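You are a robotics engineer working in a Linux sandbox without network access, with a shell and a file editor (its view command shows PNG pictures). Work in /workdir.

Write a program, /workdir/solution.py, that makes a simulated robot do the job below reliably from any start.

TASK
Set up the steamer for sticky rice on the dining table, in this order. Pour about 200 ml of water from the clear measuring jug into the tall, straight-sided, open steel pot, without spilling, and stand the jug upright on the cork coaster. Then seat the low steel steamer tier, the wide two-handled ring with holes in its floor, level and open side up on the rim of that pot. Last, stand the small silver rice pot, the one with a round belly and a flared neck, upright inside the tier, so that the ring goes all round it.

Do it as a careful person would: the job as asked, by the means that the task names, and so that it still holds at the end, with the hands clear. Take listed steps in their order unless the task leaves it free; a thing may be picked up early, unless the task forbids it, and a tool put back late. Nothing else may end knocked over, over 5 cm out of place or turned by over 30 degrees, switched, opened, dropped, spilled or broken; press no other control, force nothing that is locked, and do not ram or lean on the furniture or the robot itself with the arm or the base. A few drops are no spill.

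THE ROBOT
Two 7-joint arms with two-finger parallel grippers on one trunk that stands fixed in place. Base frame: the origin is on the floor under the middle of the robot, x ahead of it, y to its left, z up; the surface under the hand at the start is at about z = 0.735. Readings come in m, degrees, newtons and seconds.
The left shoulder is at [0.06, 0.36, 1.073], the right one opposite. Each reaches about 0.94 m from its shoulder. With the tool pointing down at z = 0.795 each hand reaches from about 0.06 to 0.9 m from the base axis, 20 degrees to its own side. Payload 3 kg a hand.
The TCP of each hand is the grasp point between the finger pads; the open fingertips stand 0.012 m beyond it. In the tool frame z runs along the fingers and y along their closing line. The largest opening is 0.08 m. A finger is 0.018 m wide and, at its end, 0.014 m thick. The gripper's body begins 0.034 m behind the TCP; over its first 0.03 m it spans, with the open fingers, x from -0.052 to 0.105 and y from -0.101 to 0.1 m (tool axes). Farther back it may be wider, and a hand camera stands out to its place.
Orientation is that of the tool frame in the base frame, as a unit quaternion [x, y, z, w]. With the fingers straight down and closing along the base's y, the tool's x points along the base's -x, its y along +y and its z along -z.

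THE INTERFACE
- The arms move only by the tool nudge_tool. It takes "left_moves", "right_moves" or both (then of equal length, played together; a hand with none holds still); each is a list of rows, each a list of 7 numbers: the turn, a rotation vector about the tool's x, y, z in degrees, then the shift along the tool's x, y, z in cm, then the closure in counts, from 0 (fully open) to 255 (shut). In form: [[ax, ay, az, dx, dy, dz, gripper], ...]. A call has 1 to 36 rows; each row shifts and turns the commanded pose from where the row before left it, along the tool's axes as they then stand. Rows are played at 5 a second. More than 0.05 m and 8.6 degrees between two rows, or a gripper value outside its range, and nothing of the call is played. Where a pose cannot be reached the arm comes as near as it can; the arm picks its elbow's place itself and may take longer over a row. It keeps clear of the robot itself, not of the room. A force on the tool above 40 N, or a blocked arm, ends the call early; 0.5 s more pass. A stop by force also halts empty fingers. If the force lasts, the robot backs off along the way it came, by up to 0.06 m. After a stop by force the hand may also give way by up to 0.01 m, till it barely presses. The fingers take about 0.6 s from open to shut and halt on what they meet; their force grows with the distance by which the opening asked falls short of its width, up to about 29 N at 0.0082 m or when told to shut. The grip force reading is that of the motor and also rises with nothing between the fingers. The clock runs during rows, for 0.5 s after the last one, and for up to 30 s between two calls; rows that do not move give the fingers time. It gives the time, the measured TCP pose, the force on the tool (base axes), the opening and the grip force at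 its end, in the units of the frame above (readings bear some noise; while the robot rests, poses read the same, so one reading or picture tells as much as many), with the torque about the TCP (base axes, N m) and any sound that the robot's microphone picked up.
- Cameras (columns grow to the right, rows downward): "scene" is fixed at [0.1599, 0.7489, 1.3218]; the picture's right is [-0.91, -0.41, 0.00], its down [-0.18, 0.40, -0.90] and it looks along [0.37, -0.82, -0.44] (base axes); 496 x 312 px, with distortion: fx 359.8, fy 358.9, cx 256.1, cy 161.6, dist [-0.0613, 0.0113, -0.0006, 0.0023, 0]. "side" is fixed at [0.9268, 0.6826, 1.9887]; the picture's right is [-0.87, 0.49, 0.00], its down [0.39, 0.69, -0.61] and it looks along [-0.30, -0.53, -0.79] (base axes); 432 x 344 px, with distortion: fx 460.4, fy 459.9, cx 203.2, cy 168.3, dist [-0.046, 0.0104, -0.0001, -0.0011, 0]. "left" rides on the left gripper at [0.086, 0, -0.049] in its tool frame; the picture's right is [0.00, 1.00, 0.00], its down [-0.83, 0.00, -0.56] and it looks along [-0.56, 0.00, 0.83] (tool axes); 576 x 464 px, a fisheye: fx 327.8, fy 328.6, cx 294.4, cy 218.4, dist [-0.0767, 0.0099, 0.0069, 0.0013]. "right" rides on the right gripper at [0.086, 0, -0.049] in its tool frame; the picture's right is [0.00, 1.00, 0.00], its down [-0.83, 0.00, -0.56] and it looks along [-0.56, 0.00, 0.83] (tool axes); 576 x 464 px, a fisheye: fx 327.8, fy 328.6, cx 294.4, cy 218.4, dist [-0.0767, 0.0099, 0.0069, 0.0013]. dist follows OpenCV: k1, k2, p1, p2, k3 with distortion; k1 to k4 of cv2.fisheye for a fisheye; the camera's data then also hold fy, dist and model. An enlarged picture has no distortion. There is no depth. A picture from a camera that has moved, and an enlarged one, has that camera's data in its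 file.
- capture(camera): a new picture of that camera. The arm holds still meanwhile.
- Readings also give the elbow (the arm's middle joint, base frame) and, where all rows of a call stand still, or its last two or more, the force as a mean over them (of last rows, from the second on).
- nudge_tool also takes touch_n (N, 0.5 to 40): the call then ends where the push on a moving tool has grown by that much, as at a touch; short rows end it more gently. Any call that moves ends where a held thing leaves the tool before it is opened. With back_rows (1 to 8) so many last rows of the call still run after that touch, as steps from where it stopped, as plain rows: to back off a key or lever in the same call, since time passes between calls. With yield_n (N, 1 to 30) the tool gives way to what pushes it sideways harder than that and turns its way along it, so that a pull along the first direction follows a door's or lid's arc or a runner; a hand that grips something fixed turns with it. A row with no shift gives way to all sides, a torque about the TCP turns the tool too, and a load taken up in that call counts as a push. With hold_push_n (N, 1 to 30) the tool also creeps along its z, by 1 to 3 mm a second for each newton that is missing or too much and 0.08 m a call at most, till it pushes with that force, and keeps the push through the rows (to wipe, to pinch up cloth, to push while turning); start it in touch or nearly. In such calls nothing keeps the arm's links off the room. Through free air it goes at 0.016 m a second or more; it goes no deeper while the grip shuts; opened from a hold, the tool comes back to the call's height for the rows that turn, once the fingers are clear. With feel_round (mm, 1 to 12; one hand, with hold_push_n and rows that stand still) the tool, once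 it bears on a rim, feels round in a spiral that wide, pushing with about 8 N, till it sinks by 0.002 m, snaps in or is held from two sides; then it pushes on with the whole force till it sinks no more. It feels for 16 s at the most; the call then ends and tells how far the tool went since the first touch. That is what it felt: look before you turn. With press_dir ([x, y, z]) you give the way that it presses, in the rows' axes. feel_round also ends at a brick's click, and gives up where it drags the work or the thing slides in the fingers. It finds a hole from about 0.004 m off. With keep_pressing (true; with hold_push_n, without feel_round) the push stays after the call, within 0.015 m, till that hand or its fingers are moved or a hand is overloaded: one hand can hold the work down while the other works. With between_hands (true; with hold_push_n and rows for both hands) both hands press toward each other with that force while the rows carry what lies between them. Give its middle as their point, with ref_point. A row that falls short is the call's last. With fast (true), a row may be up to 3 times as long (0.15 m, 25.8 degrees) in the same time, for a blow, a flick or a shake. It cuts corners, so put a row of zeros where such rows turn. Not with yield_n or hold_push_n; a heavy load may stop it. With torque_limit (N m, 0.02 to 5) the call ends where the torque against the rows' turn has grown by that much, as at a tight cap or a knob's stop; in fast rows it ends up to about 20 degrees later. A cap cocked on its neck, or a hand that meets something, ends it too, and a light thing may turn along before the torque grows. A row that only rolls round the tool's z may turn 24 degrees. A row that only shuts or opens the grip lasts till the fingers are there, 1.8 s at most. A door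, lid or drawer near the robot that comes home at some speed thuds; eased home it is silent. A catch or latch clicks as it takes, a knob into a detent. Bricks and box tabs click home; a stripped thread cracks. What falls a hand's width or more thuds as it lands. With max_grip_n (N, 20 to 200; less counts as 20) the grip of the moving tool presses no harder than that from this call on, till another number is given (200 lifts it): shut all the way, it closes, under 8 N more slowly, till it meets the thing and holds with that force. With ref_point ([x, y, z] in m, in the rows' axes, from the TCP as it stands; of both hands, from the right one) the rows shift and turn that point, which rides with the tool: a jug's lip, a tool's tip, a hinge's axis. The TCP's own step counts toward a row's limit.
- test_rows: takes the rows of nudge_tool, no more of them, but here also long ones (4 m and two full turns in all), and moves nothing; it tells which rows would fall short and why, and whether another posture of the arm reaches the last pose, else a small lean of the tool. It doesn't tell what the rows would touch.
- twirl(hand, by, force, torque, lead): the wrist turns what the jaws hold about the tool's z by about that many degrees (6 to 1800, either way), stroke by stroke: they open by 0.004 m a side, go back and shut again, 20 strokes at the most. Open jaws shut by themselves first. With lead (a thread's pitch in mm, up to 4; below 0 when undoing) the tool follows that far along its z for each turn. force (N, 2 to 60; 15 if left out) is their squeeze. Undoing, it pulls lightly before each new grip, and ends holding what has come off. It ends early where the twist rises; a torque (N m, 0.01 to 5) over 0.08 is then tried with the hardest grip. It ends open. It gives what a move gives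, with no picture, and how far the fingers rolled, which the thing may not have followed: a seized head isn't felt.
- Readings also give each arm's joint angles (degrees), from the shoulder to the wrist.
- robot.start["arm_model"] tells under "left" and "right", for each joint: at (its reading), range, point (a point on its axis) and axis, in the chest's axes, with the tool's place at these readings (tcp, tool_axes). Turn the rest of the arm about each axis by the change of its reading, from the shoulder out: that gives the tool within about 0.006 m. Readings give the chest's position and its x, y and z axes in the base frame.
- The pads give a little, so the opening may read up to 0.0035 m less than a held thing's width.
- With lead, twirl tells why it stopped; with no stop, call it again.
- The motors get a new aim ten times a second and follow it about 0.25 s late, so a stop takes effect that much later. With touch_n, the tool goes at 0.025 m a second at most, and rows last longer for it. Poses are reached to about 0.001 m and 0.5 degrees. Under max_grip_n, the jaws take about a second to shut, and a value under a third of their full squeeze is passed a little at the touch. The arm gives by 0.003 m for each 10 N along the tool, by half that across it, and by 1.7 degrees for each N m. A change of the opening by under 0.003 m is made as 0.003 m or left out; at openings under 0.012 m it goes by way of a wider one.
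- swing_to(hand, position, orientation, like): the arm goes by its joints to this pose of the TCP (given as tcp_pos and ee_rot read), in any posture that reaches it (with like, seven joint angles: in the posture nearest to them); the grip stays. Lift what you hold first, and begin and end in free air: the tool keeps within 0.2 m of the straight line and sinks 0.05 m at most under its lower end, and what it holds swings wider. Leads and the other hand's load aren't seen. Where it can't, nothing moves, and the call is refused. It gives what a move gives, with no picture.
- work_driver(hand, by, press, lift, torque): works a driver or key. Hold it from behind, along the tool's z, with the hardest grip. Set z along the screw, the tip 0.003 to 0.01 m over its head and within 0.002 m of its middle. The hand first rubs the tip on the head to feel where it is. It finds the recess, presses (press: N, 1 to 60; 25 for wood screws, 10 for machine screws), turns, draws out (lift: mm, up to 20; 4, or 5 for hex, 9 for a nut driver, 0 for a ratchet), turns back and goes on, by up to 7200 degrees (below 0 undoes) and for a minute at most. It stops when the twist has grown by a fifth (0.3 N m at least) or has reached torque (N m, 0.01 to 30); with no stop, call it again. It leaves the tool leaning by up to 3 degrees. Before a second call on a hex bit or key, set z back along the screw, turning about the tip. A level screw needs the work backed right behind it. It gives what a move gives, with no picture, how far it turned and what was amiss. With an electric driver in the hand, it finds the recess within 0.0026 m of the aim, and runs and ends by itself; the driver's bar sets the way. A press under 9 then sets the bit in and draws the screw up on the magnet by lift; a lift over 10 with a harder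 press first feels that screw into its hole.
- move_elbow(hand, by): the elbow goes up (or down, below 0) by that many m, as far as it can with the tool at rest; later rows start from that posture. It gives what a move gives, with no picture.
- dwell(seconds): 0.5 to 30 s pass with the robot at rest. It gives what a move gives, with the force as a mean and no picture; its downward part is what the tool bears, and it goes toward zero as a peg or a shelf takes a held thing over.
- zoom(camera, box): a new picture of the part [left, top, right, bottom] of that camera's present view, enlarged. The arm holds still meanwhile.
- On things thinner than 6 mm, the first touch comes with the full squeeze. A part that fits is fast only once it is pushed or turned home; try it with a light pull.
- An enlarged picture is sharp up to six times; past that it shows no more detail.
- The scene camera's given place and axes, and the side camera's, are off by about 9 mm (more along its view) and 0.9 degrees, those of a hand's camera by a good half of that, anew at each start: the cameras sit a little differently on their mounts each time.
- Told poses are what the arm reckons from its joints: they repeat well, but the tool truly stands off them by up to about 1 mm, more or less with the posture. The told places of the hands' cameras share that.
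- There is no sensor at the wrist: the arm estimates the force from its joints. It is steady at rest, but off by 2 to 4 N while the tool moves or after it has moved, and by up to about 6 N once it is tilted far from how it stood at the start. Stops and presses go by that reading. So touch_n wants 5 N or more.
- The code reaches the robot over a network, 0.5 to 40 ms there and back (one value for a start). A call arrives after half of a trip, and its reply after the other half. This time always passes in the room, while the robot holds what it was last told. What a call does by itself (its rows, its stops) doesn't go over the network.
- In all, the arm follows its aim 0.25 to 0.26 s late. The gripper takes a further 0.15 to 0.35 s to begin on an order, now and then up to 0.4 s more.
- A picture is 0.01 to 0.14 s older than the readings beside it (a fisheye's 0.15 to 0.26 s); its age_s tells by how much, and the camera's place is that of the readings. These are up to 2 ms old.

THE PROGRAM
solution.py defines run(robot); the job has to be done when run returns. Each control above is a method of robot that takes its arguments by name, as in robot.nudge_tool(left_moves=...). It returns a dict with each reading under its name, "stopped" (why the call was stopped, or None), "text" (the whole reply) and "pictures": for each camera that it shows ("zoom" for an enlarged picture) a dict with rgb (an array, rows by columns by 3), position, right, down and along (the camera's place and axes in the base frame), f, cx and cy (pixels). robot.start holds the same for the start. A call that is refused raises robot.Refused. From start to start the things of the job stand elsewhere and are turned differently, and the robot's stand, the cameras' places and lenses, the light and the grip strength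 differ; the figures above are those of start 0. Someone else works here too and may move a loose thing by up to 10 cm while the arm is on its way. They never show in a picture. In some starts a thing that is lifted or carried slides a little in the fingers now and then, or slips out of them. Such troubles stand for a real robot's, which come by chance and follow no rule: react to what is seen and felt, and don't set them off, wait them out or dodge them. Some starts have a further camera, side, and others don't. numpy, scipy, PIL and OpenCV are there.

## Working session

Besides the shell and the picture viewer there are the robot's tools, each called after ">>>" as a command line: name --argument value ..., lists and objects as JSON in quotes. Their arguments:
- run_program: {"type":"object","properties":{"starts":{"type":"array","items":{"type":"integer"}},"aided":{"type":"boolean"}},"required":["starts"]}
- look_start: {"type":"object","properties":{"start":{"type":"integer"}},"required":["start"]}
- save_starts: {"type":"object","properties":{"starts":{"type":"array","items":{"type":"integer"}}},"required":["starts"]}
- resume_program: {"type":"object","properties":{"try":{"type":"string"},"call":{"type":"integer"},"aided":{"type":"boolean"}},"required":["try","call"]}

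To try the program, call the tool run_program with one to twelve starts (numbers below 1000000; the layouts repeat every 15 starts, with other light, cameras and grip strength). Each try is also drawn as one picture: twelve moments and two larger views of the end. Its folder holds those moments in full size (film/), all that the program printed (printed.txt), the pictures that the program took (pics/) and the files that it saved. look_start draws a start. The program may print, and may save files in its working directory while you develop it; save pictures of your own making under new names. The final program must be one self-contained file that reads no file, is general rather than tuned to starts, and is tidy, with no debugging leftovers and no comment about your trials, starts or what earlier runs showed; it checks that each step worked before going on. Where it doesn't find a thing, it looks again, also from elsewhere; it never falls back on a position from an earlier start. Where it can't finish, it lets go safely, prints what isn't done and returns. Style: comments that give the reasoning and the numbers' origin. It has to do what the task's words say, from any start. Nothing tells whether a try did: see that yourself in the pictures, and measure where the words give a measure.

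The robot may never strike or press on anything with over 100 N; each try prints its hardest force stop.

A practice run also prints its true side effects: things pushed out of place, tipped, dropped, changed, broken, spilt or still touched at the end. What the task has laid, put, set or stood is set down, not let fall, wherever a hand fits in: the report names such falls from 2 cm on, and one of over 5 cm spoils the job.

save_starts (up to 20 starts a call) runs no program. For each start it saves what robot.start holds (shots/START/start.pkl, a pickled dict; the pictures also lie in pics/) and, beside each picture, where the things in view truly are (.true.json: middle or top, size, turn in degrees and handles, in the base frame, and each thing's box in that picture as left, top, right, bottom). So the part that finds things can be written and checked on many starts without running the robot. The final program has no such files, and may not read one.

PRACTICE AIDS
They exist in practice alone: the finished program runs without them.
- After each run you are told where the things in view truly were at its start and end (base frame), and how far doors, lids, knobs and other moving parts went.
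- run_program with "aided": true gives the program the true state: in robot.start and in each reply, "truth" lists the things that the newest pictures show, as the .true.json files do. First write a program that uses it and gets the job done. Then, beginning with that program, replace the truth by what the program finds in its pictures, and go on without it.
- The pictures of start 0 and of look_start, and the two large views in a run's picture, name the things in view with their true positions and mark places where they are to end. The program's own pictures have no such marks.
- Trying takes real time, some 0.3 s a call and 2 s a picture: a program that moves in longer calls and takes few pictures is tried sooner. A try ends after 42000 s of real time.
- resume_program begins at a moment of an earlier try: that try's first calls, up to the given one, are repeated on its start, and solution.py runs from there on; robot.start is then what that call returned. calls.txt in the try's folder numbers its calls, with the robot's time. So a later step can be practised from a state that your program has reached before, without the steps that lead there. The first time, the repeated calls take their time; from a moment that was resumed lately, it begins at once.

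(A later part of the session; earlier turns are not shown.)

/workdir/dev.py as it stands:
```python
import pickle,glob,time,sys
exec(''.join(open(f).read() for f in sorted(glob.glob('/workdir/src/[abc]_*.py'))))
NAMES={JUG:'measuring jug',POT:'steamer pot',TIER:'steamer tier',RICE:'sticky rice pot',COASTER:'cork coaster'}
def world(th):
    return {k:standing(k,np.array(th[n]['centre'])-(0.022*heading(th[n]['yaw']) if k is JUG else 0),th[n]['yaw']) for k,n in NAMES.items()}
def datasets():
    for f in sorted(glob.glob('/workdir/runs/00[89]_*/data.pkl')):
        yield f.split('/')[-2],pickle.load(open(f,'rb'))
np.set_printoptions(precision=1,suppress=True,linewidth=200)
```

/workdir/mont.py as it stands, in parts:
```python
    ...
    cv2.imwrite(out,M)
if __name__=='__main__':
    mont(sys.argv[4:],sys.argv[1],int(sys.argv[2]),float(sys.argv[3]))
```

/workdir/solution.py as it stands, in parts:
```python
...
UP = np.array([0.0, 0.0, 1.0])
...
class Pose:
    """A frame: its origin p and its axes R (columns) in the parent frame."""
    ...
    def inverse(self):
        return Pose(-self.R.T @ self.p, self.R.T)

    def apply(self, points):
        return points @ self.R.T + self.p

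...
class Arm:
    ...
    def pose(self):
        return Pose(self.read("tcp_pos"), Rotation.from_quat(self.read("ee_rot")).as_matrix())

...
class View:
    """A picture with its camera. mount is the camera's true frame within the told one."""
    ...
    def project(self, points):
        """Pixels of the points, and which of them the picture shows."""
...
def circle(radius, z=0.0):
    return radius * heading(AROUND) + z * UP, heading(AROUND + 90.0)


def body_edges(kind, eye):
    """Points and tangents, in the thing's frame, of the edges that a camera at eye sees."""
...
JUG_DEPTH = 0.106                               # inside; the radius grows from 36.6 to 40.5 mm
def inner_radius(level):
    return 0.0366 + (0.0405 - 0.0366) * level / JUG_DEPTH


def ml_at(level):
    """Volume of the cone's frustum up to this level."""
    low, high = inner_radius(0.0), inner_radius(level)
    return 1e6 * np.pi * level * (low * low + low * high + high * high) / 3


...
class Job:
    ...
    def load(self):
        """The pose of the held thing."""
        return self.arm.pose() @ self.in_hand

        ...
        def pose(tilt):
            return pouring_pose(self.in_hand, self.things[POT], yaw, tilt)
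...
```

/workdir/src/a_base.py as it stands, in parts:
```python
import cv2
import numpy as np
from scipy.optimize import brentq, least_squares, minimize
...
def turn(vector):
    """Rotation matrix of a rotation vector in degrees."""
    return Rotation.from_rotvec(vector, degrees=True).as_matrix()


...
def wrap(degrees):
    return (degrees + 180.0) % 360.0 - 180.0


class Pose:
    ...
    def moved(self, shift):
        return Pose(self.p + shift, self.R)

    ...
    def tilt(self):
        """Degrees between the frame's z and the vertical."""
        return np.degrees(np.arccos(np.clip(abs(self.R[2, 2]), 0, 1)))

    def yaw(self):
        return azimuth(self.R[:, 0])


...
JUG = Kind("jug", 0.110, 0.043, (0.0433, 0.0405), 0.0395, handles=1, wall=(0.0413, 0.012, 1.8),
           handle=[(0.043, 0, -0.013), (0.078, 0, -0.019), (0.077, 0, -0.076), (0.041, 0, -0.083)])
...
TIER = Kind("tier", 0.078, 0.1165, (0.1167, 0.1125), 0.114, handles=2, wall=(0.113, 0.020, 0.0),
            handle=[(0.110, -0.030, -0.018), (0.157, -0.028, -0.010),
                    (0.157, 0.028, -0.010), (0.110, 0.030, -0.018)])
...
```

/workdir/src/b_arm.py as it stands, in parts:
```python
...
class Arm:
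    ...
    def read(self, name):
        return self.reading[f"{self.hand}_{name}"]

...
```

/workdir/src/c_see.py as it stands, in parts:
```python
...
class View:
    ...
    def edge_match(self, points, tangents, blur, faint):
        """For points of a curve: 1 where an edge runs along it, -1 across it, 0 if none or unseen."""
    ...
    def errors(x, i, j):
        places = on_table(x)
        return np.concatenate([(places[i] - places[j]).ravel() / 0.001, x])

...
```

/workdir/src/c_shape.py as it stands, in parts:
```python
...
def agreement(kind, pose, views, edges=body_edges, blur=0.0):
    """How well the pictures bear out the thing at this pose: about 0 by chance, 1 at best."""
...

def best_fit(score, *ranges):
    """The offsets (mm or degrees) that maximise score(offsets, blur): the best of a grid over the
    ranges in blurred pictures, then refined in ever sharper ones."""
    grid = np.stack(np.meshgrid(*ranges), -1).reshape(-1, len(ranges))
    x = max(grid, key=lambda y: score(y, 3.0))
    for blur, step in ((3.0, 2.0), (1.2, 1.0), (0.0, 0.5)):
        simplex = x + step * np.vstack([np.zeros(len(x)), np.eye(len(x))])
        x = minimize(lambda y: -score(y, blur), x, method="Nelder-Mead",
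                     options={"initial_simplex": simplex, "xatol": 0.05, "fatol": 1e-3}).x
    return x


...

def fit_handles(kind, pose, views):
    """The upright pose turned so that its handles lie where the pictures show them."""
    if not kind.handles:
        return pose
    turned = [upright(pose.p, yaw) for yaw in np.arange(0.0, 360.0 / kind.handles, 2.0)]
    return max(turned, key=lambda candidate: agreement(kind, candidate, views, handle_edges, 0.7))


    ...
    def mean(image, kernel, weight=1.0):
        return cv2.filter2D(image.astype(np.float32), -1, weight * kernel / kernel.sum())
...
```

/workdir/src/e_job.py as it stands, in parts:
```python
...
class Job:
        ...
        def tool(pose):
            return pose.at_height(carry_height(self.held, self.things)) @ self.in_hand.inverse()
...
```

```bash
cd /workdir; head -70 runs/010_start0/log.txt | cut -c1-220
```

```text
[51 #28]   stand pot L0 0.7397 0.1305 0.925 d3.0 a0.60  err [-0.3  0.5  0. ] yaw -90 tilt 0/0.0
[51 #28]   handles pot 92 err [-0.3  0.5  0. ] yaw +2 tilt 0/0.0
[51 #28]   stand tier L2 0.5220 -0.2208 0.813 d2.1 a0.63  err [-0.   0.2 -0. ] yaw +22 tilt 0/0.0
[51 #28]   handles tier 158 err [-0.   0.2 -0. ] yaw +0 tilt 0/0.0
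[51 #28]   stand rice pot L4 0.5203 0.3114 0.878 d0.7 a0.58  err [-0.7  0.4  0.5] yaw +0 tilt 0/0.0
[51 #28]   stand coaster L5 0.4606 0.1417 0.741 d1.8 a0.45  err [0.6 1.7 0. ] yaw +0 tilt 0/0.0
[51 #28]   stand jug L6 0.4997 0.0201 0.845 d1.7 a0.41  err [ 21.7 -19.9  -0. ] yaw -90 tilt 0/0.0
[51 #28]   handles jug 90 err [-0.3  2.1 -0. ] yaw +0 tilt 0/0.0
[70 #31] take jug left 
[76 #36]   stand jug L8 0.5012 0.0200 0.845 d1.4 a0.49 [np.float64(0.6), np.float64(0.41)] err [ 1.2  2.  -0. ] yaw +0 tilt 0/0.0
[76 #37]   handles jug 90 err [ 1.2  2.  -0. ] yaw +0 tilt 0/0.0
[83 #42]   stand jug L10 0.5005 0.0217 0.845 d1.8 a0.36 [np.float64(0.38), np.float64(0.33)] err [ 0.5  3.7 -0. ] yaw +0 tilt 0/0.0
[83 #42]   stand jug L11 0.5009 0.0217 0.845 d1.9 a0.37 [np.float64(0.39), np.float64(0.35)] err [ 22.9 -18.3  -0. ] yaw -90 tilt 0/0.0
[89 #46]   stand jug L12 0.5002 0.0217 0.845 d0.2 a0.34 [np.float64(0.48), np.float64(0.26)] err [ 0.2  3.7 -0. ] yaw +0 tilt 0/0.0
[89 #46]   stand jug L13 0.5006 0.0219 0.845 d2.6 a0.35 [np.float64(0.48), np.float64(0.27)] err [ 22.6 -18.1  -0. ] yaw -90 tilt 0/0.0
[100 #52]   held jug L14 a0.51 [np.float64(0.45), np.float64(0.54)] axis [-0.4  1.2] r 42.0 depth 12.5 x 0.7 open 0.0054 err [-2.9  0.9  1.5] yaw +4 tilt 0/1.1
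[104 #56]   held jug L15 a0.49 [np.float64(0.43), np.float64(0.53)] axis [-0.4  1. ] r 42.1 depth 12.4 x 0.7 open 0.0054 err [-3.2  0.9  1.6] yaw +4 tilt 0/1.3
[104 #56]   water L16 248 ml a0.39 ['248 0.41', '249 0.37']
[104 #56] tip 248 48 left 
[114 #62]   stand pot L17 0.7396 0.1311 0.925 d0.6 a0.56 [np.float64(0.5), np.float64(0.58)] err [-0.4  1.1  0. ] yaw +2 tilt 0/0.0
[136 #72]   held jug L18 a0.50 [np.float64(0.48), np.float64(0.5)] axis [1.  2.7] r 40.9 depth 13.1 x 1.5 open 0.0051 err [-0.9  2.6  1.6] yaw +5 tilt 0/0.6
[136 #72]   water L19 32 ml a0.54 ['47 0.54', '31 0.62']
[136 #72] put left 
[141 #76]   held jug L20 a0.38 [np.float64(0.47), np.float64(0.32)] axis [-1.1  0.8] r 41.3 depth 11.0 x 1.6 open 0.0051 err [-1.2  2.8 -0.3] yaw +5 tilt 1/2.8
[141 #76]   stand coaster L21 0.4598 0.1406 0.741 d1.4 a0.61 [np.float64(0.56), np.float64(0.66)] err [-0.2  0.6  0. ] yaw +0 tilt 0/0.0
[147 #80]   held jug L22 a0.42 [np.float64(0.61), np.float64(0.3)] axis [0.1 2.4] r 41.2 depth 11.9 x 2.6 open 0.0051 err [1.1 3.1 0.4] yaw +5 tilt 3/2.3
[147 #80]   stand coaster L23 0.4589 0.1401 0.741 d1.1 a0.32 [np.float64(0.34), np.float64(0.3)] err [-1.1  0.1  0. ] yaw +0 tilt 0/0.0
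[147 #80]   stand coaster L24 0.4589 0.1401 0.741 d8.2 a0.32 [np.float64(0.34), np.float64(0.3)] err [-1.1  0.1  0. ] yaw +0 tilt 0/0.0
[150 #81] set_down  left 
[152 #82] STOP stopped in row 8 (left hand): the force on the tool changed by as much as was asked; the commanded pose now lies on the row's line, as far along as the tool got {'left_wrist_force': [-1.9, -0.9, 0.3], 'lef
[152 #82] release left z 0.8508
[156 #84] is_seated jug left 
[163 #88]   stand jug L25 0.4549 0.1411 0.851 d3.9 a0.54 [np.float64(0.55), np.float64(0.53)] err [-2.5  4.6 -0. ] yaw +5 tilt 0/0.0
[163 #89]   handles jug 34 err [-0.8  2.4 -0. ] yaw -2 tilt 0/0.0
[171 #93] take tier right 
[177 #98]   stand tier L27 0.5244 -0.2228 0.813 d3.2 a0.55 [np.float64(0.44), np.float64(0.64)] err [ 2.4 -1.8 -0. ] yaw +0 tilt 0/0.0
[177 #99]   handles tier 160 err [ 2.4 -1.8 -0. ] yaw +2 tilt 0/0.0
[184 #104]   stand tier L29 0.5244 -0.2229 0.813 d0.1 a0.51 [np.float64(0.29), np.float64(0.6)] err [ 2.4 -1.9 -0. ] yaw +2 tilt 0/0.0
[189 #108]   stand tier L30 0.5247 -0.2229 0.813 d0.3 a0.37 [np.float64(0.12), np.float64(0.47)] err [ 2.7 -1.9 -0. ] yaw +2 tilt 0/0.0
[189 #108]   stand tier L31 0.5247 -0.2229 0.813 d3.2 a0.37 [np.float64(0.12), np.float64(0.46)] err [ 2.7 -1.9 -0. ] yaw +22 tilt 0/0.0
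[198 #114]   held tier L32 a0.46 [np.float64(0.02), np.float64(0.62)] axis [-0.7  1.6] r 114.2 depth 24.2 x 2.5 open 0.003 err [ 1.3 10.6  4.8] yaw +10 tilt 1/1.2
[198 #114] put right 
[205 #118]   held tier L33 a0.38 [np.float64(0.04), np.float64(0.51)] axis [-0.3  2.6] r 109.7 depth 25.7 x 7.0 open 0.003 err [-3.5  4.9  4.7] yaw +10 tilt 0/0.8
[205 #118]   stand pot L34 0.7418 0.1294 0.925 d2.8 a0.22 [np.float64(0.05), np.float64(0.37)] err [ 1.8 -0.6  0. ] yaw +2 tilt 0/0.0
[205 #118]   stand pot L35 0.7419 0.1295 0.925 d4.1 a0.22 [np.float64(0.05), np.float64(0.37)] err [ 1.9 -0.5  0. ] yaw -90 tilt 0/0.0
[205 #118] FAIL in put the pot is not where it was
[205 #118] recover right 
[216 #120] set_down  right 
[218 #121] STOP stopped in row 8 (right hand): the force on the tool changed by as much as was asked; the commanded pose now lies on the row's line, as far along as the tool got {'left_wrist_force': [-3.1, -1.4, 0.7], 'l
[219 #122] STOP stopped in row 4 (right hand): the force on the tool changed by as much as was asked; the commanded pose now lies on the row's line, as far along as the tool got {'left_wrist_force': [-3.3, -1.4, 0.6], 'l
[220 #123] STOP stopped in row 4 (right hand): the force on the tool changed by as much as was asked; the commanded pose now lies on the row's line, as far along as the tool got {'left_wrist_force': [-3.1, -1.3, 0.6], 'l
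[220 #123] release right z 0.8193
[236 #133]   stand pot L36 0.7413 0.1297 0.925 d2.2 a0.58 [np.float64(0.6), np.float64(0.56)] err [ 1.3 -0.3  0. ] yaw +2 tilt 0/0.0
[236 #134]   handles pot 90 err [ 1.3 -0.3  0. ] yaw -0 tilt 0/0.0
[236 #134] take tier right 
[242 #139]   stand tier L38 0.5301 -0.2295 0.813 d8.6 a0.56 [np.float64(0.49), np.float64(0.62)] err [ 2.1 -1.5 -0. ] yaw +10 tilt 0/0.0
[242 #140]   handles tier 150 err [ 2.1 -1.5 -0. ] yaw +0 tilt 0/0.0
[250 #145]   stand tier L40 0.5303 -0.2301 0.813 d0.6 a0.49 [np.float64(0.29), np.float64(0.57)] err [ 2.3 -2.1 -0. ] yaw +0 tilt 0/0.0
[254 #149]   stand tier L41 0.5305 -0.2297 0.813 d0.5 a0.36 [np.float64(0.09), np.float64(0.46)] err [ 2.5 -1.7 -0. ] yaw +0 tilt 0/0.0
[254 #149]   stand tier L42 0.5304 -0.2297 0.813 d2.3 a0.35 [np.float64(0.08), np.float64(0.45)] err [ 2.4 -1.7 -0. ] yaw +30 tilt 0/0.0
[263 #155]   held tier L43 a0.49 [np.float64(0.0), np.float64(0.66)] axis [-0.7  1.7] r 112.6 depth 23.7 x 1.9 open 0.003 err [1.2 5.7 2.9] yaw +5 tilt 1/0.9
[263 #155] put right 
[270 #159]   held tier L44 a0.41 [np.float64(0.01), np.float64(0.56)] axis [-0.  2.] r 110.5 depth 24.3 x 3.7 open 0.003 err [-0.9  2.9  2.7] yaw +5 tilt 0/0.6
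[270 #159]   stand pot L45 0.7421 0.1294 0.925 d0.9 a0.20 [np.float64(0.04), np.float64(0.36)] err [ 2.1 -0.6  0. ] yaw -0 tilt 0/0.0
[270 #159]   stand pot L46 0.7416 0.1296 0.925 d4.4 a0.21 [np.float64(0.07), np.float64(0.36)] err [ 1.6 -0.4  0. ] yaw -90 tilt 0/0.0
[270 #159] FAIL in put the pot is not where it was
[270 #159] recover right 
[282 #161] set_down  right 
[284 #162] STOP stopped in row 9 (right hand): the force on the tool changed by as much as was asked; the commanded pose now lies on the row's line, as far along as the tool got {'left_wrist_force': [-2.0, -3.0, 0.5], 'l
[284 #162] release right z 0.8172
```

View /workdir/runs/010_start0/film.png

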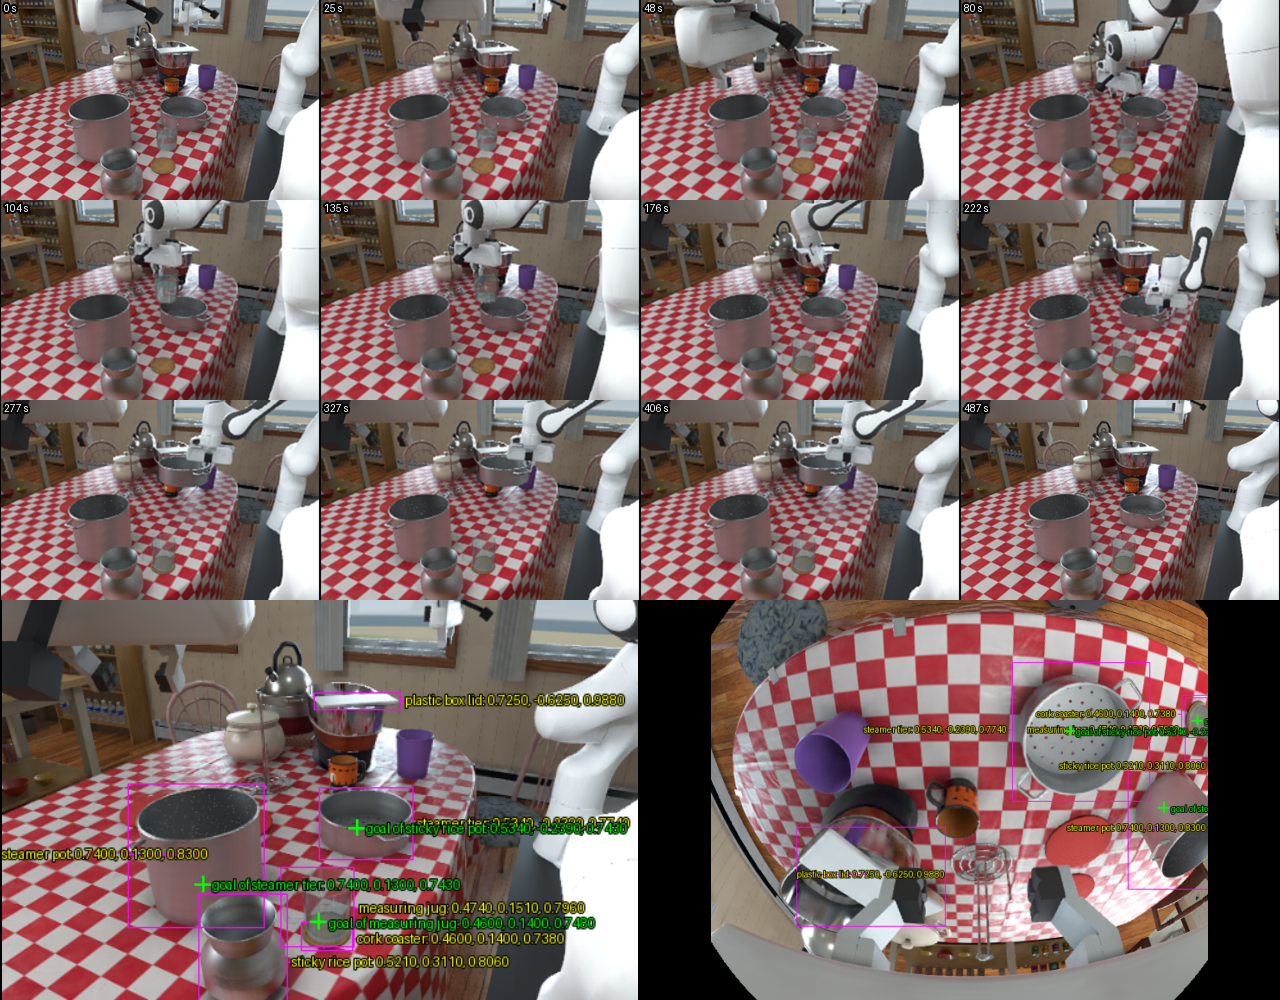

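```bash
cd /workdir; ls -l --time-style=full-iso solution.py runs/010_start0/*.* | cut -c25-; ls -l --time-style=full-iso runs/010_start0/pics | awk 'NR%24==2{print $7,$9}'; wc -l src/* hook.py; cat > show.py <<'E'
from dev import *
KINDS={k.name:k for k in NAMES}
def load_log(run): return pickle.load(open(f'/workdir/runs/{run}/log.pkl','rb'))
def views_of(e): return [View(p,Pose(*m)) for p,m in e['views']]
def draw(v,kind,pose,col=(0,255,0),im=None):
    im=v.rgb.astype(np.uint8).copy() if im is None else im
    pts,_=body_edges(kind,pose.inverse().apply(v.camera.p))
    px,seen=v.project(pose.apply(pts))
    for (u,w),s in list(zip(px,seen))[::2]:
        if s: cv2.circle(im,(int(round(u*16)),int(round(w*16))),12,col,-1,cv2.LINE_AA,4)
    return im
def sheet(ims,cols,out='v/m.png',H=480):
    ims=[cv2.resize(i,None,fx=H/i.shape[0],fy=H/i.shape[0],interpolation=cv2.INTER_AREA) for i in ims]
    w=max(i.shape[1] for i in ims); rows=(len(ims)+cols-1)//cols; M=np.zeros((rows*H,cols*w,3),np.uint8)
    for k,i in enumerate(ims): M[k//cols*H:k//cols*H+H,k%cols*w:k%cols*w+i.shape[1]]=i
    cv2.imwrite(out,M[:,:,::-1])
if __name__=='__main__':
    L=load_log(sys.argv[1]); ims=[]
    for i in map(int,sys.argv[2:]):
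        e=L[i]
        for v in views_of(e):
            im=draw(v,KINDS[e['kind']],Pose(*e['pose']))
            if e['tag']=='water':
                lv=brentq(lambda l:ml_at(l)-e['ml'],0,.2); px,seen=v.project(circle(inner_radius(lv))[0]+Pose(*e['pose']).apply((lv-JUG_DEPTH)*UP))
                for u,w in px[::3]: cv2.circle(im,(int(u*16),int(w*16)),14,(0,0,255),-1,cv2.LINE_AA,4)
            cv2.putText(im,'L%d %s %s'%(i,e['tag'],e['kind']),(5,18),0,0.6,(255,255,0),2); ims.append(im)
    print([i.shape for i in ims][:2]); sheet(ims,4 if len(ims)>4 else 2,H=440 if len(ims)>4 else 600)
E
python show.py 010_start0 16 19 30 32 33 34
```

```text
     5576 1970-01-01 00:00:00.000000000 +0000 runs/010_start0/calls.txt
  1829618 1970-01-01 00:00:00.000000000 +0000 runs/010_start0/film.png
 81161536 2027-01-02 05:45:44.717055680 +0000 runs/010_start0/log.pkl
    13460 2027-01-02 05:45:44.661055678 +0000 runs/010_start0/log.txt
      371 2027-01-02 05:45:44.661055678 +0000 runs/010_start0/printed.txt
    54260 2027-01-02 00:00:24.292816268 +0000 runs/010_start0/solution.py
    54260 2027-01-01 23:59:42.096392883 +0000 solution.py
00:00:00.000000000 000_left.json
00:00:00.000000000 040_right.json
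00:00:00.000000000 077_left.json
00:00:00.000000000 120_right.json
00:00:00.000000000 160_right.json
00:00:00.000000000 188_right.json
00:00:00.000000000 221_zoom.json
00:00:00.000000000 258_right.json
00:00:00.000000000 294_right.json
    1 src/0_head.py
  148 src/a_base.py
  131 src/b_arm.py
  129 src/c_see.py
  136 src/c_shape.py
   41 src/c_water.py
   82 src/d_plan.py
  352 src/e_job.py
   66 hook.py
 1086 total
[(464, 576, 3), (576, 576, 3)]
```

View /workdir/v/m.png

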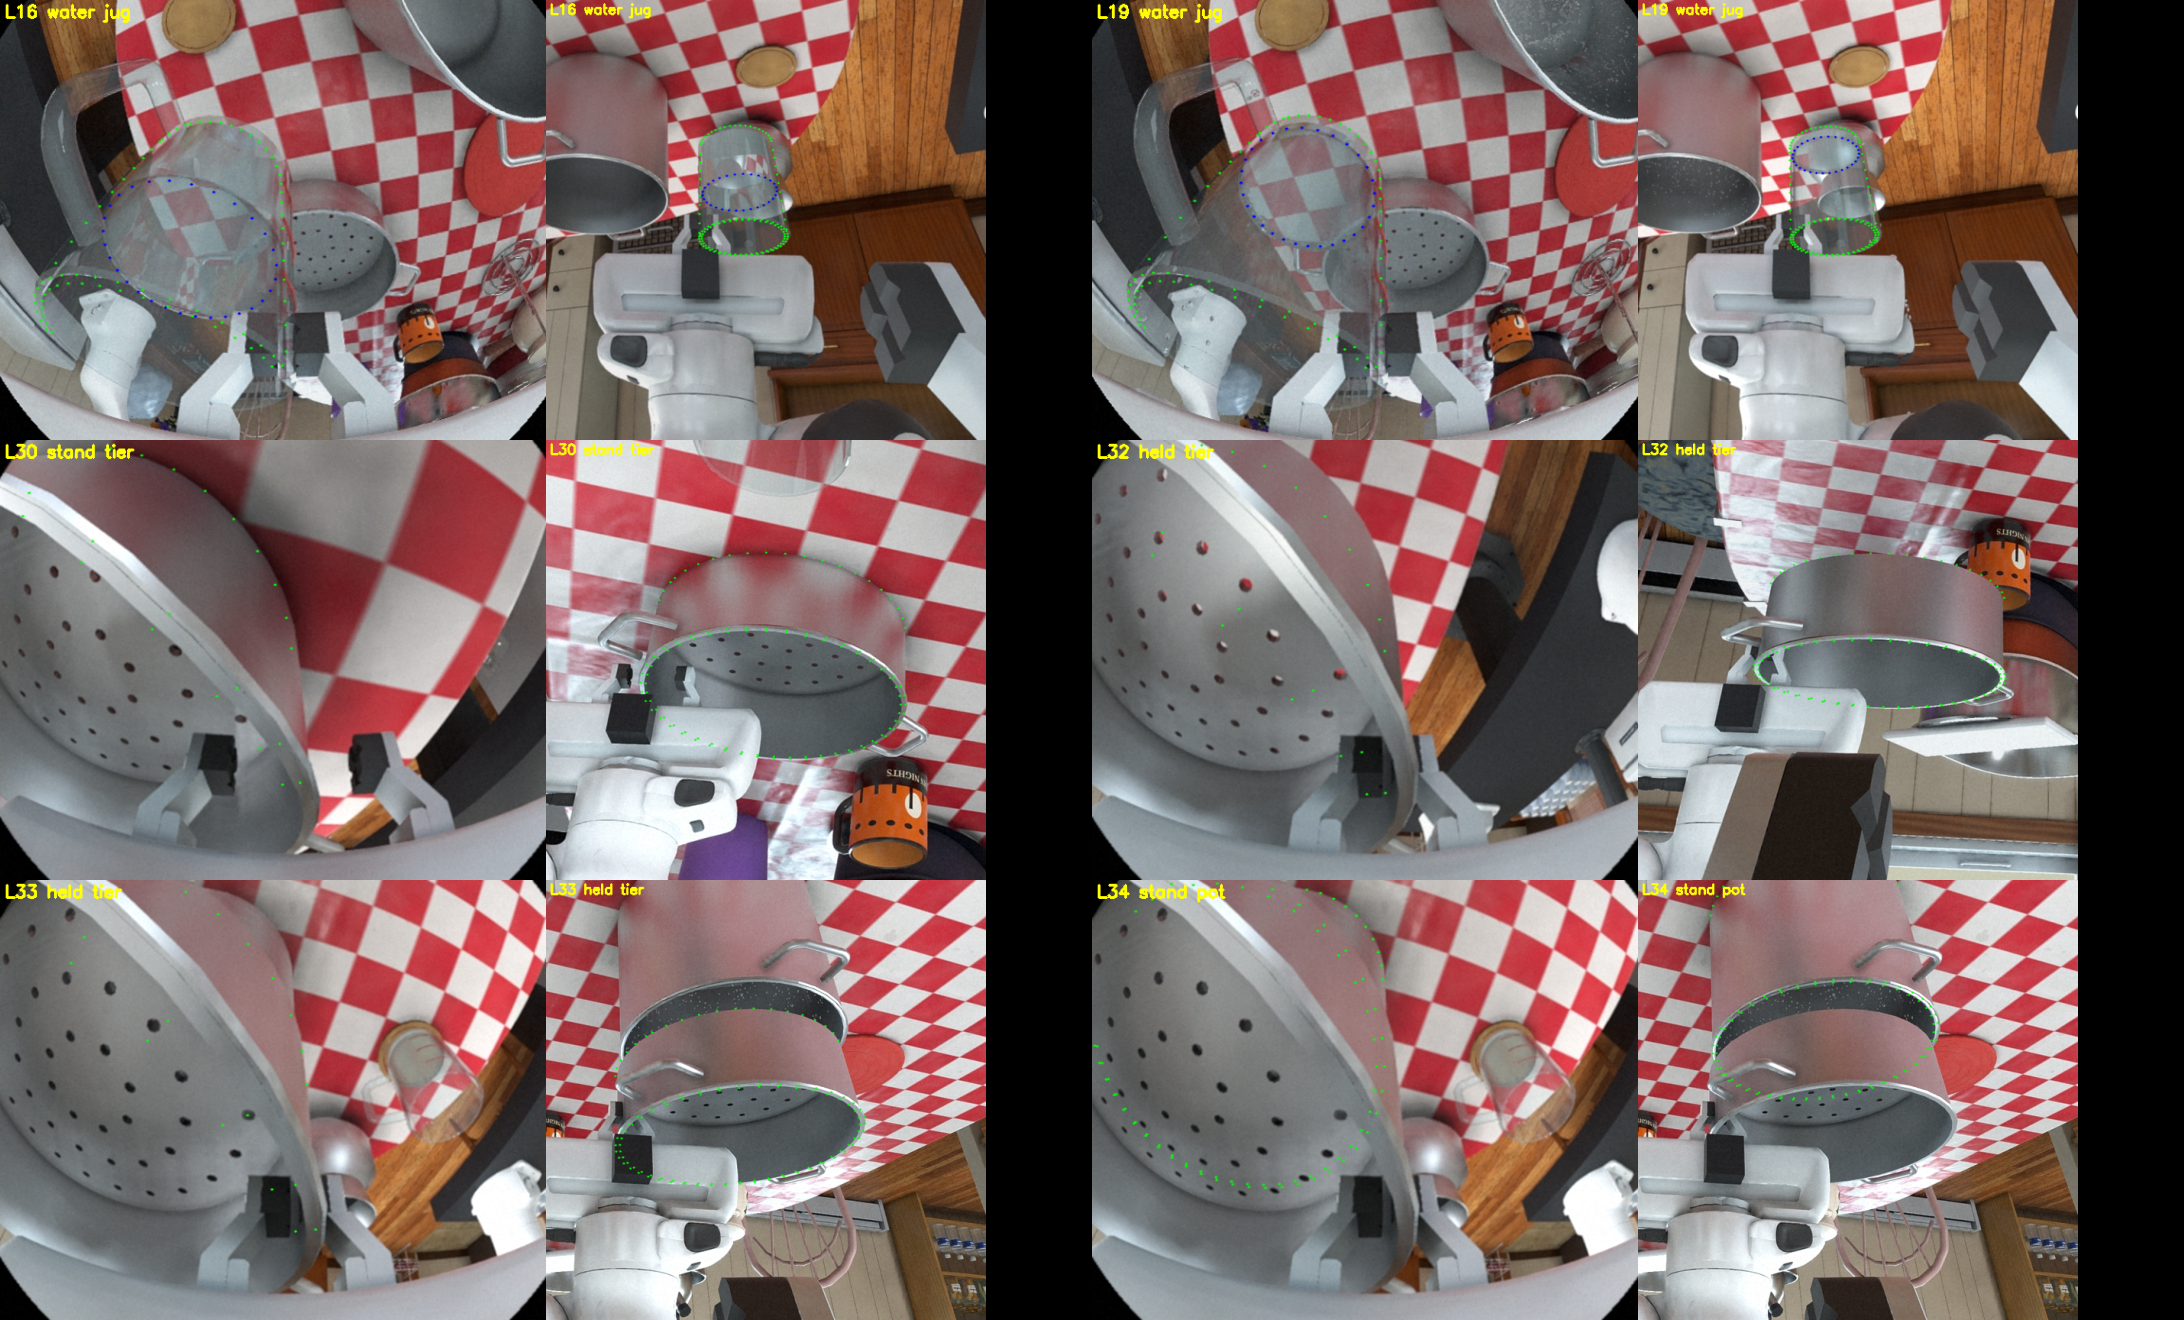

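```bash
cd /workdir; for r in runs/*; do a=$(stat -c %Y $r/solution.py); b=$(stat -c %Y $r/printed.txt); c=$(stat -c %Y $r); echo "$r start $(date -d @$a +%T) run $((b-a)) s, dir +$((c-a)) s; last call: $(tail -1 $r/calls.txt); pics $(ls $r/pics/*.png | wc -l)"; done; nproc; free -g; uptime; cat runs/006_start9/calls.txt | tr '\n' ';'; echo; cat runs/005_start4/calls.txt | tr '\n' ';'
```

```text
runs/002_start0 start 22:14:53 run 20 s, dir +29 s; last call: 13 6.6 s zoom; pics 14
runs/003_start8 start 22:17:10 run 63 s, dir +79 s; last call: 32 26.1 s zoom; pics 24
runs/004_start0 start 22:34:41 run 160 s, dir +183 s; last call: 44 78.2 s nudge_tool; pics 21
runs/005_start0 start 22:39:25 run 207 s, dir +230 s; last call: 48 73.9 s capture; pics 24
runs/005_start11 start 22:39:26 run 232 s, dir +257 s; last call: 48 73.3 s capture; pics 24
runs/005_start4 start 22:39:52 run 167 s, dir +189 s; last call: 48 73.6 s capture; pics 24
runs/005_start8 start 22:39:25 run 191 s, dir +213 s; last call: 48 73.8 s capture; pics 24
runs/005_start9 start 22:39:26 run 197 s, dir +225 s; last call: 48 72.4 s capture; pics 24
runs/006_start9 start 22:46:03 run 1126 s, dir +1174 s; last call: 52 75.2 s capture; pics 24
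runs/007_start0 start 23:07:56 run 360 s, dir +394 s; last call: 27 47.5 s capture; pics 11
runs/007_start9 start 23:07:57 run 382 s, dir +417 s; last call: 27 47.1 s capture; pics 11
runs/008_start16 start 23:28:28 run 0 s, dir +131 s; last call: 53 79.6 s nudge_tool; pics 20
runs/008_start18 start 23:28:22 run 0 s, dir +140 s; last call: 53 84.8 s nudge_tool; pics 20
runs/008_start20 start 23:28:28 run 0 s, dir +132 s; last call: 53 79.5 s nudge_tool; pics 20
runs/009_start17 start 23:31:33 run 1 s, dir +159 s; last call: 53 87.7 s nudge_tool; pics 20
runs/009_start21 start 23:32:01 run 0 s, dir +148 s; last call: 53 79.2 s nudge_tool; pics 20
runs/009_start22 start 23:31:29 run 0 s, dir +161 s; last call: 53 84.2 s nudge_tool; pics 20
runs/009_start25 start 23:31:57 run 0 s, dir +142 s; last call: 53 76.5 s nudge_tool; pics 20
runs/009_start26 start 23:31:33 run 0 s, dir +158 s; last call: 53 86.2 s nudge_tool; pics 20
runs/009_start28 start 23:32:01 run 1 s, dir +161 s; last call: 53 84.2 s nudge_tool; pics 20
runs/009_start29 start 23:31:33 run 0 s, dir +147 s; last call: 53 83.7 s nudge_tool; pics 20
runs/010_start0 start 00:00:24 run 20720 s, dir +21327 s; last call: 282 487.0 s nudge_tool; pics 107
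2
               total        used        free      shared  buff/cache   available
Mem:               3           0           3           0           0           3
Swap:              0           0           0
 05:58:23 up  7:52,  0 users,  load average: 0.00, 0.00, 0.00
1 2.3 s nudge_tool;2 5.2 s nudge_tool;3 6.6 s nudge_tool;4 8.1 s nudge_tool;5 9.8 s nudge_tool;6 12.9 s nudge_tool;7 15.4 s dwell;8 15.4 s capture;9 20.3 s nudge_tool;10 23.2 s nudge_tool;11 24.5 s nudge_tool;12 24.5 s capture;13 24.6 s zoom;14 27.1 s dwell;15 27.1 s capture;16 28.4 s nudge_tool;17 28.4 s zoom;18 30.9 s dwell;19 30.9 s capture;20 32.1 s nudge_tool;21 32.1 s zoom;22 34.6 s dwell;23 34.6 s capture;24 35.9 s nudge_tool;25 35.9 s zoom;26 38.4 s dwell;27 38.4 s capture;28 39.6 s nudge_tool;29 39.6 s zoom;30 42.1 s dwell;31 42.1 s capture;32 43.5 s nudge_tool;33 43.5 s zoom;34 46.0 s dwell;35 46.0 s capture;36 47.2 s nudge_tool;37 47.2 s zoom;38 49.7 s dwell;39 49.7 s capture;40 51.0 s nudge_tool;41 51.0 s zoom;42 53.5 s dwell;43 53.5 s capture;44 57.3 s nudge_tool;45 62.8 s nudge_tool;46 65.3 s dwell;47 65.3 s capture;48 69.5 s nudge_tool;49 71.2 s nudge_tool;50 72.7 s nudge_tool;51 75.2 s nudge_tool;52 75.2 s capture;
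1 5.0 s nudge_tool;2 6.3 s nudge_tool;3 8.0 s nudge_tool;4 8.1 s capture;5 10.0 s nudge_tool;6 10.0 s capture;7 13.5 s nudge_tool;8 13.6 s capture;9 16.7 s nudge_tool;10 16.7 s capture;11 19.2 s nudge_tool;12 19.2 s capture;13 21.8 s nudge_tool;14 21.8 s capture;15 23.9 s nudge_tool;16 23.9 s capture;17 26.1 s nudge_tool;18 26.1 s capture;19 30.2 s nudge_tool;20 30.2 s capture;21 32.8 s nudge_tool;22 34.3 s nudge_tool;23 36.8 s nudge_tool;24 36.8 s capture;25 41.6 s nudge_tool;26 42.9 s nudge_tool;27 44.6 s nudge_tool;28 44.6 s capture;29 46.4 s nudge_tool;30 46.4 s capture;31 49.9 s nudge_tool;32 49.9 s capture;33 53.1 s nudge_tool;34 53.1 s capture;35 55.6 s nudge_tool;36 55.6 s capture;37 58.2 s nudge_tool;38 58.2 s capture;39 60.3 s nudge_tool;40 60.3 s capture;41 62.5 s nudge_tool;42 62.5 s capture;43 66.6 s nudge_tool;44 66.6 s capture;45 69.5 s nudge_tool;46 71.0 s nudge_tool;47 73.6 s nudge_tool;48 73.6 s capture;
```

```bash
cd /workdir; cat > t7.py <<'E'
from show import *
L=load_log(sys.argv[1]); ims=[]
for i in map(int,sys.argv[2:]):
    e=L[i]; jug=Pose(*e['pose'])
    for v in views_of(e):
        lv=np.arange(0.0,0.1,0.001)
        sc=[v.edge_match(circle(inner_radius(l))[0]+jug.apply((l-JUG_DEPTH)*UP),circle(1)[1],0.7,2.5)[0].mean() for l in lv]
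        print(i,' '.join('%d:%.2f'%(ml_at(l),s) for k,(l,s) in enumerate(zip(lv,sc)) if s>0.15 and s>=max(sc[max(k-1,0):k+2])))
        px,_=v.project(jug.apply(JUG.points[:-18])); lo=np.maximum(px.min(0)-10,0).astype(int); hi=(px.max(0)+10).astype(int)
        ims.append(cv2.resize(v.rgb[lo[1]:hi[1],lo[0]:hi[0]].astype(np.uint8),None,fx=4,fy=4,interpolation=cv2.INTER_CUBIC))
sheet(ims,4,H=620)
E
python t7.py 010_start0 16 19
```

```text
16 21:0.19 38:0.19 64:0.18 81:0.17 221:0.24 249:0.40
16 0:0.17 125:0.21 249:0.37
19 16:0.41 33:0.48 46:0.54 235:0.18 434:0.15
19 0:0.31 29:0.62
```

View /workdir/v/m.png

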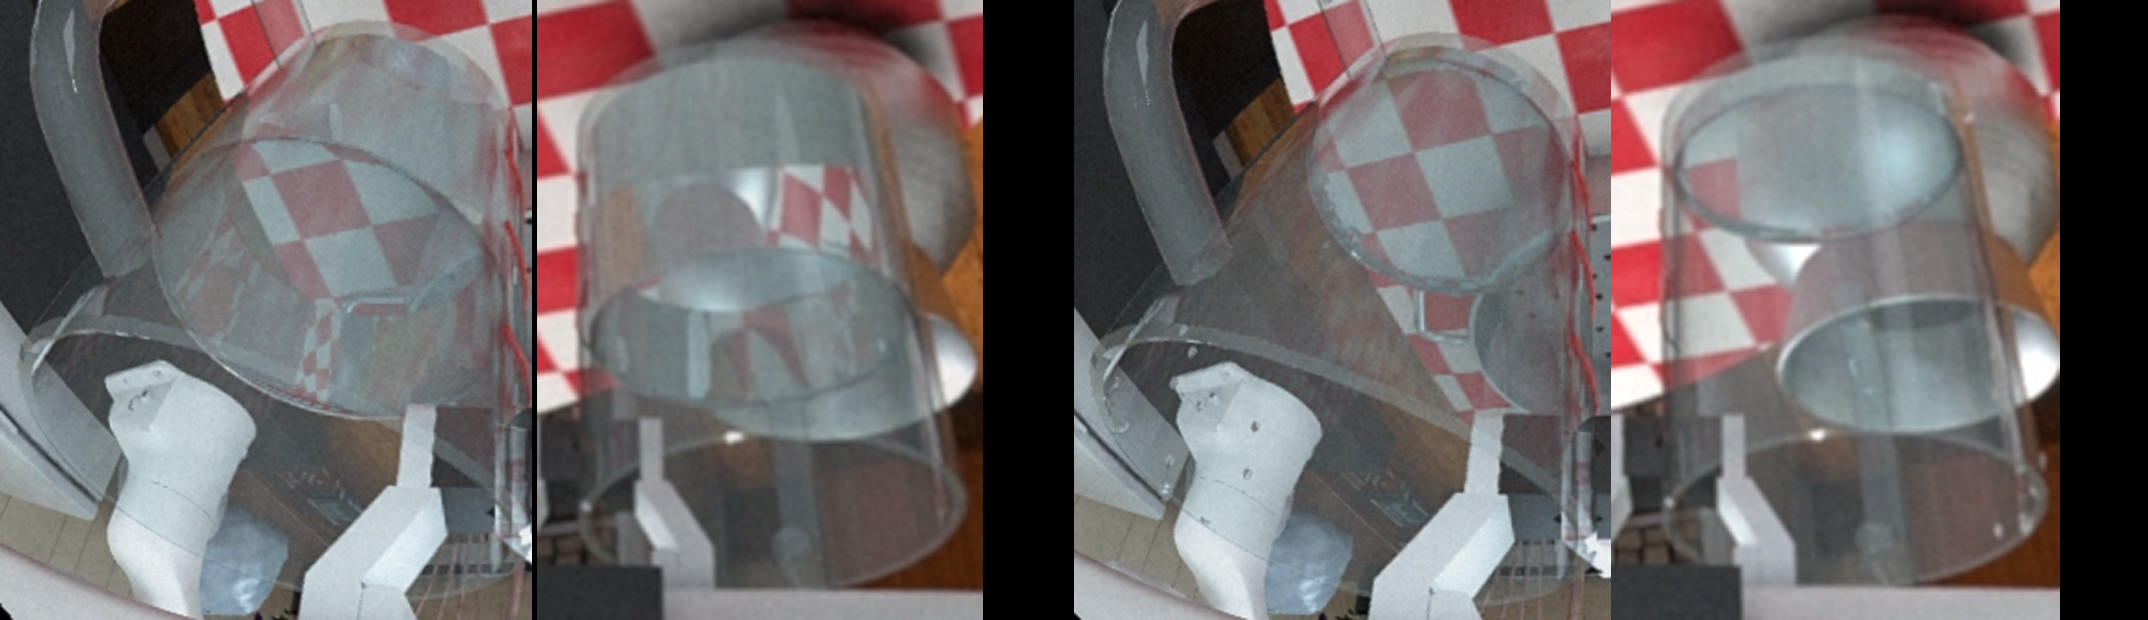

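```bash
cd /workdir; python - <<'E'
s=open('src/c_shape.py').read()
old=s[s.index("def best_fit"):s.index("def fit_handles")]
new='''def best_fit(score, size, grids):
    """The offsets (mm or degrees) that maximise score(offsets, blur): the best on each grid in turn,
    in blurred pictures, then refined in ever sharper ones. A grid gives values for some offsets."""
    x = np.zeros(size)
    for grid in grids:
        tries = np.tile(x, (np.prod([len(values) for values in grid.values()]), 1))
        tries[:, list(grid)] = list(itertools.product(*grid.values()))
        x = max(tries, key=lambda y: score(y, 3.0))
    for blur, step in ((3.0, 2.0), (1.2, 1.0), (0.0, 0.5)):
        simplex = x + step * np.vstack([np.zeros(size), np.eye(size)])
        x = minimize(lambda y: -score(y, blur), x, method="Nelder-Mead",
                     options={"initial_simplex": simplex, "xatol": 0.1, "fatol": 2e-3}).x
    return x


def fit_standing(kind, pose, views):
    """Slide an upright thing's outline onto the pictures. Returns its pose and the agreement."""
    def place(x):
        return pose.moved([0.001 * x[0], 0.001 * x[1], 0])
    near = range(-6, 7, 3)
    fitted = place(best_fit(lambda x, blur: agreement(kind, place(x), views, blur=blur), 2, [{0: near, 1: near}]))
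    return fitted, agreement(kind, fitted, views)


def fit_held(kind, pose, tool, views):
    """The same for a thing in the fingers. About the tool's x, y and z it may sag, swing and be
    squared by the pads, and it may slide down; sideways it has only the play of the cameras' errors."""
    def place(x):
        hinge = turn(tool.R @ x[:3])
        return Pose(tool.p + hinge @ (pose.p - tool.p) + tool.R @ x[3:] / 1000, hinge @ pose.R)

    def score(x, blur):
        return agreement(kind, place(x), views, blur=blur) - 0.003 * (x[3] ** 2 + x[4] ** 2)
    angles, slides = range(-12, 13, 2), range(-3, 13, 3)
    grids = [{0: angles[3:-3], 2: angles}, {1: angles, 5: slides}, {0: angles[3:-3], 2: angles}]
    fitted = place(best_fit(score, 6, grids))
    return fitted, agreement(kind, fitted, views)


'''
s=s.replace(old,new)
open('src/c_shape.py','w').write(s)
s=open('src/a_base.py').read()
s=s.replace("import cv2\n","import itertools\n\nimport cv2\n")
open('src/a_base.py','w').write(s)
E
cat > t8.py <<'E'
from show import *
def report(e,kind,p,a,vs,tool):
    t=e['truth'].get(NAMES[kind]); c=p.apply(np.array([0.022 if kind is JUG else 0,0,-kind.height/2])); ih=tool.inverse()@p; wall=ih.inverse().p
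    return 'a%.2f '%a+str([round(float(agreement(kind,p,[v])),2) for v in vs])+' axis %s r %.1f depth %.1f x %.1f err %s yaw %+.0f tilt %s/%.1f'%(np.degrees(np.arcsin(-ih.R[:2,2])),1000*np.hypot(*wall[:2]),-1000*wall[2],1000*ih.p[0],1000*(c-t['centre']),wrap((p.yaw()-t['yaw'])*kind.handles)/max(kind.handles,1),t['tilt'],p.tilt())
if __name__=='__main__':
  for run in sys.argv[1:]:
    L=load_log(run); ims=[]
    for i,e in enumerate(L):
        if e['tag']!='held': continue
        kind=KINDS[e['kind']]; vs=views_of(e); tool=Pose(*e['tool']); t=time.time()
        p,a=fit_held(kind,Pose(*e['start']),tool,vs)
        print(i,kind.name,report(e,kind,p,a,vs,tool),'%.1fs'%(time.time()-t))
        if kind is TIER and len(ims)<8: ims+=[draw(v,kind,p) for v in vs]
    sheet(ims,4,H=440)
E
python t8.py 010_start0
```

```text
14 jug a0.53 [0.51, 0.54] axis [0.2 2.9] r 41.9 depth 13.0 x 2.7 err [0.3 3.  0.7] yaw +1 tilt 0/0.7 0.5s
15 jug a0.51 [0.48, 0.53] axis [0.6 2.7] r 42.0 depth 13.1 x 2.2 err [-0.6  3.   1.2] yaw +3 tilt 0/0.8 0.4s
18 jug a0.49 [0.47, 0.5] axis [1.1 2.6] r 41.1 depth 12.9 x 1.4 err [-0.9  2.6  1.5] yaw +5 tilt 0/0.7 0.5s
20 jug a0.39 [0.48, 0.34] axis [-0.4  2. ] r 41.5 depth 12.1 x -0.6 err [-2.8  2.2  0. ] yaw +7 tilt 1/1.4 0.5s
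22 jug a0.40 [0.56, 0.3] axis [-0.1  2.1] r 41.4 depth 11.8 x 2.6 err [1.3 2.8 0.4] yaw +3 tilt 3/2.0 0.4s
32 tier a0.50 [0.11, 0.63] axis [0.1 1.5] r 112.8 depth 19.9 x 16.2 err [ 2.4 -3.8  0.8] yaw +2 tilt 1/0.9 0.4s
33 tier a0.42 [0.0, 0.57] axis [0.1 1.9] r 112.6 depth 21.4 x 11.8 err [0.4 0.6 1.8] yaw +5 tilt 0/0.7 0.4s
43 tier a0.50 [0.1, 0.64] axis [-0.2  1.3] r 113.0 depth 20.0 x 10.5 err [ 2.8 -3.  -0. ] yaw +0 tilt 1/0.4 0.4s
44 tier a0.46 [0.07, 0.6] axis [0.3 1.9] r 112.3 depth 22.5 x 6.2 err [1.2 0.5 1.3] yaw +3 tilt 0/0.8 0.4s
54 tier a0.50 [0.11, 0.65] axis [0.1 1.2] r 112.8 depth 20.1 x -1.0 err [ 2.5 -1.3  1. ] yaw +4 tilt 1/0.5 0.4s
55 tier a0.38 [0.19, 0.45] axis [0.1 0.7] r 111.6 depth 19.0 x -2.9 err [ 0.9  0.2 -0.3] yaw +5 tilt 0/0.9 0.4s
65 tier a0.51 [0.12, 0.64] axis [-0.2  1.4] r 112.8 depth 20.5 x 10.3 err [ 2.5 -2.4  0.9] yaw +3 tilt 1/0.6 0.4s
66 tier a0.46 [0.01, 0.62] axis [0.2 1.8] r 112.1 depth 21.6 x 6.9 err [1.5 0.8 1. ] yaw +4 tilt 0/0.4 0.4s
76 tier a0.53 [0.15, 0.66] axis [-0.2  1.6] r 112.0 depth 20.5 x -0.3 err [ 2.  -1.7  1.2] yaw +3 tilt 1/0.9 0.4s
77 tier a0.49 [0.08, 0.63] axis [-0.1  1.8] r 111.2 depth 22.0 x -4.4 err [0.  2.  1.7] yaw +5 tilt 0/0.1 0.4s
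```

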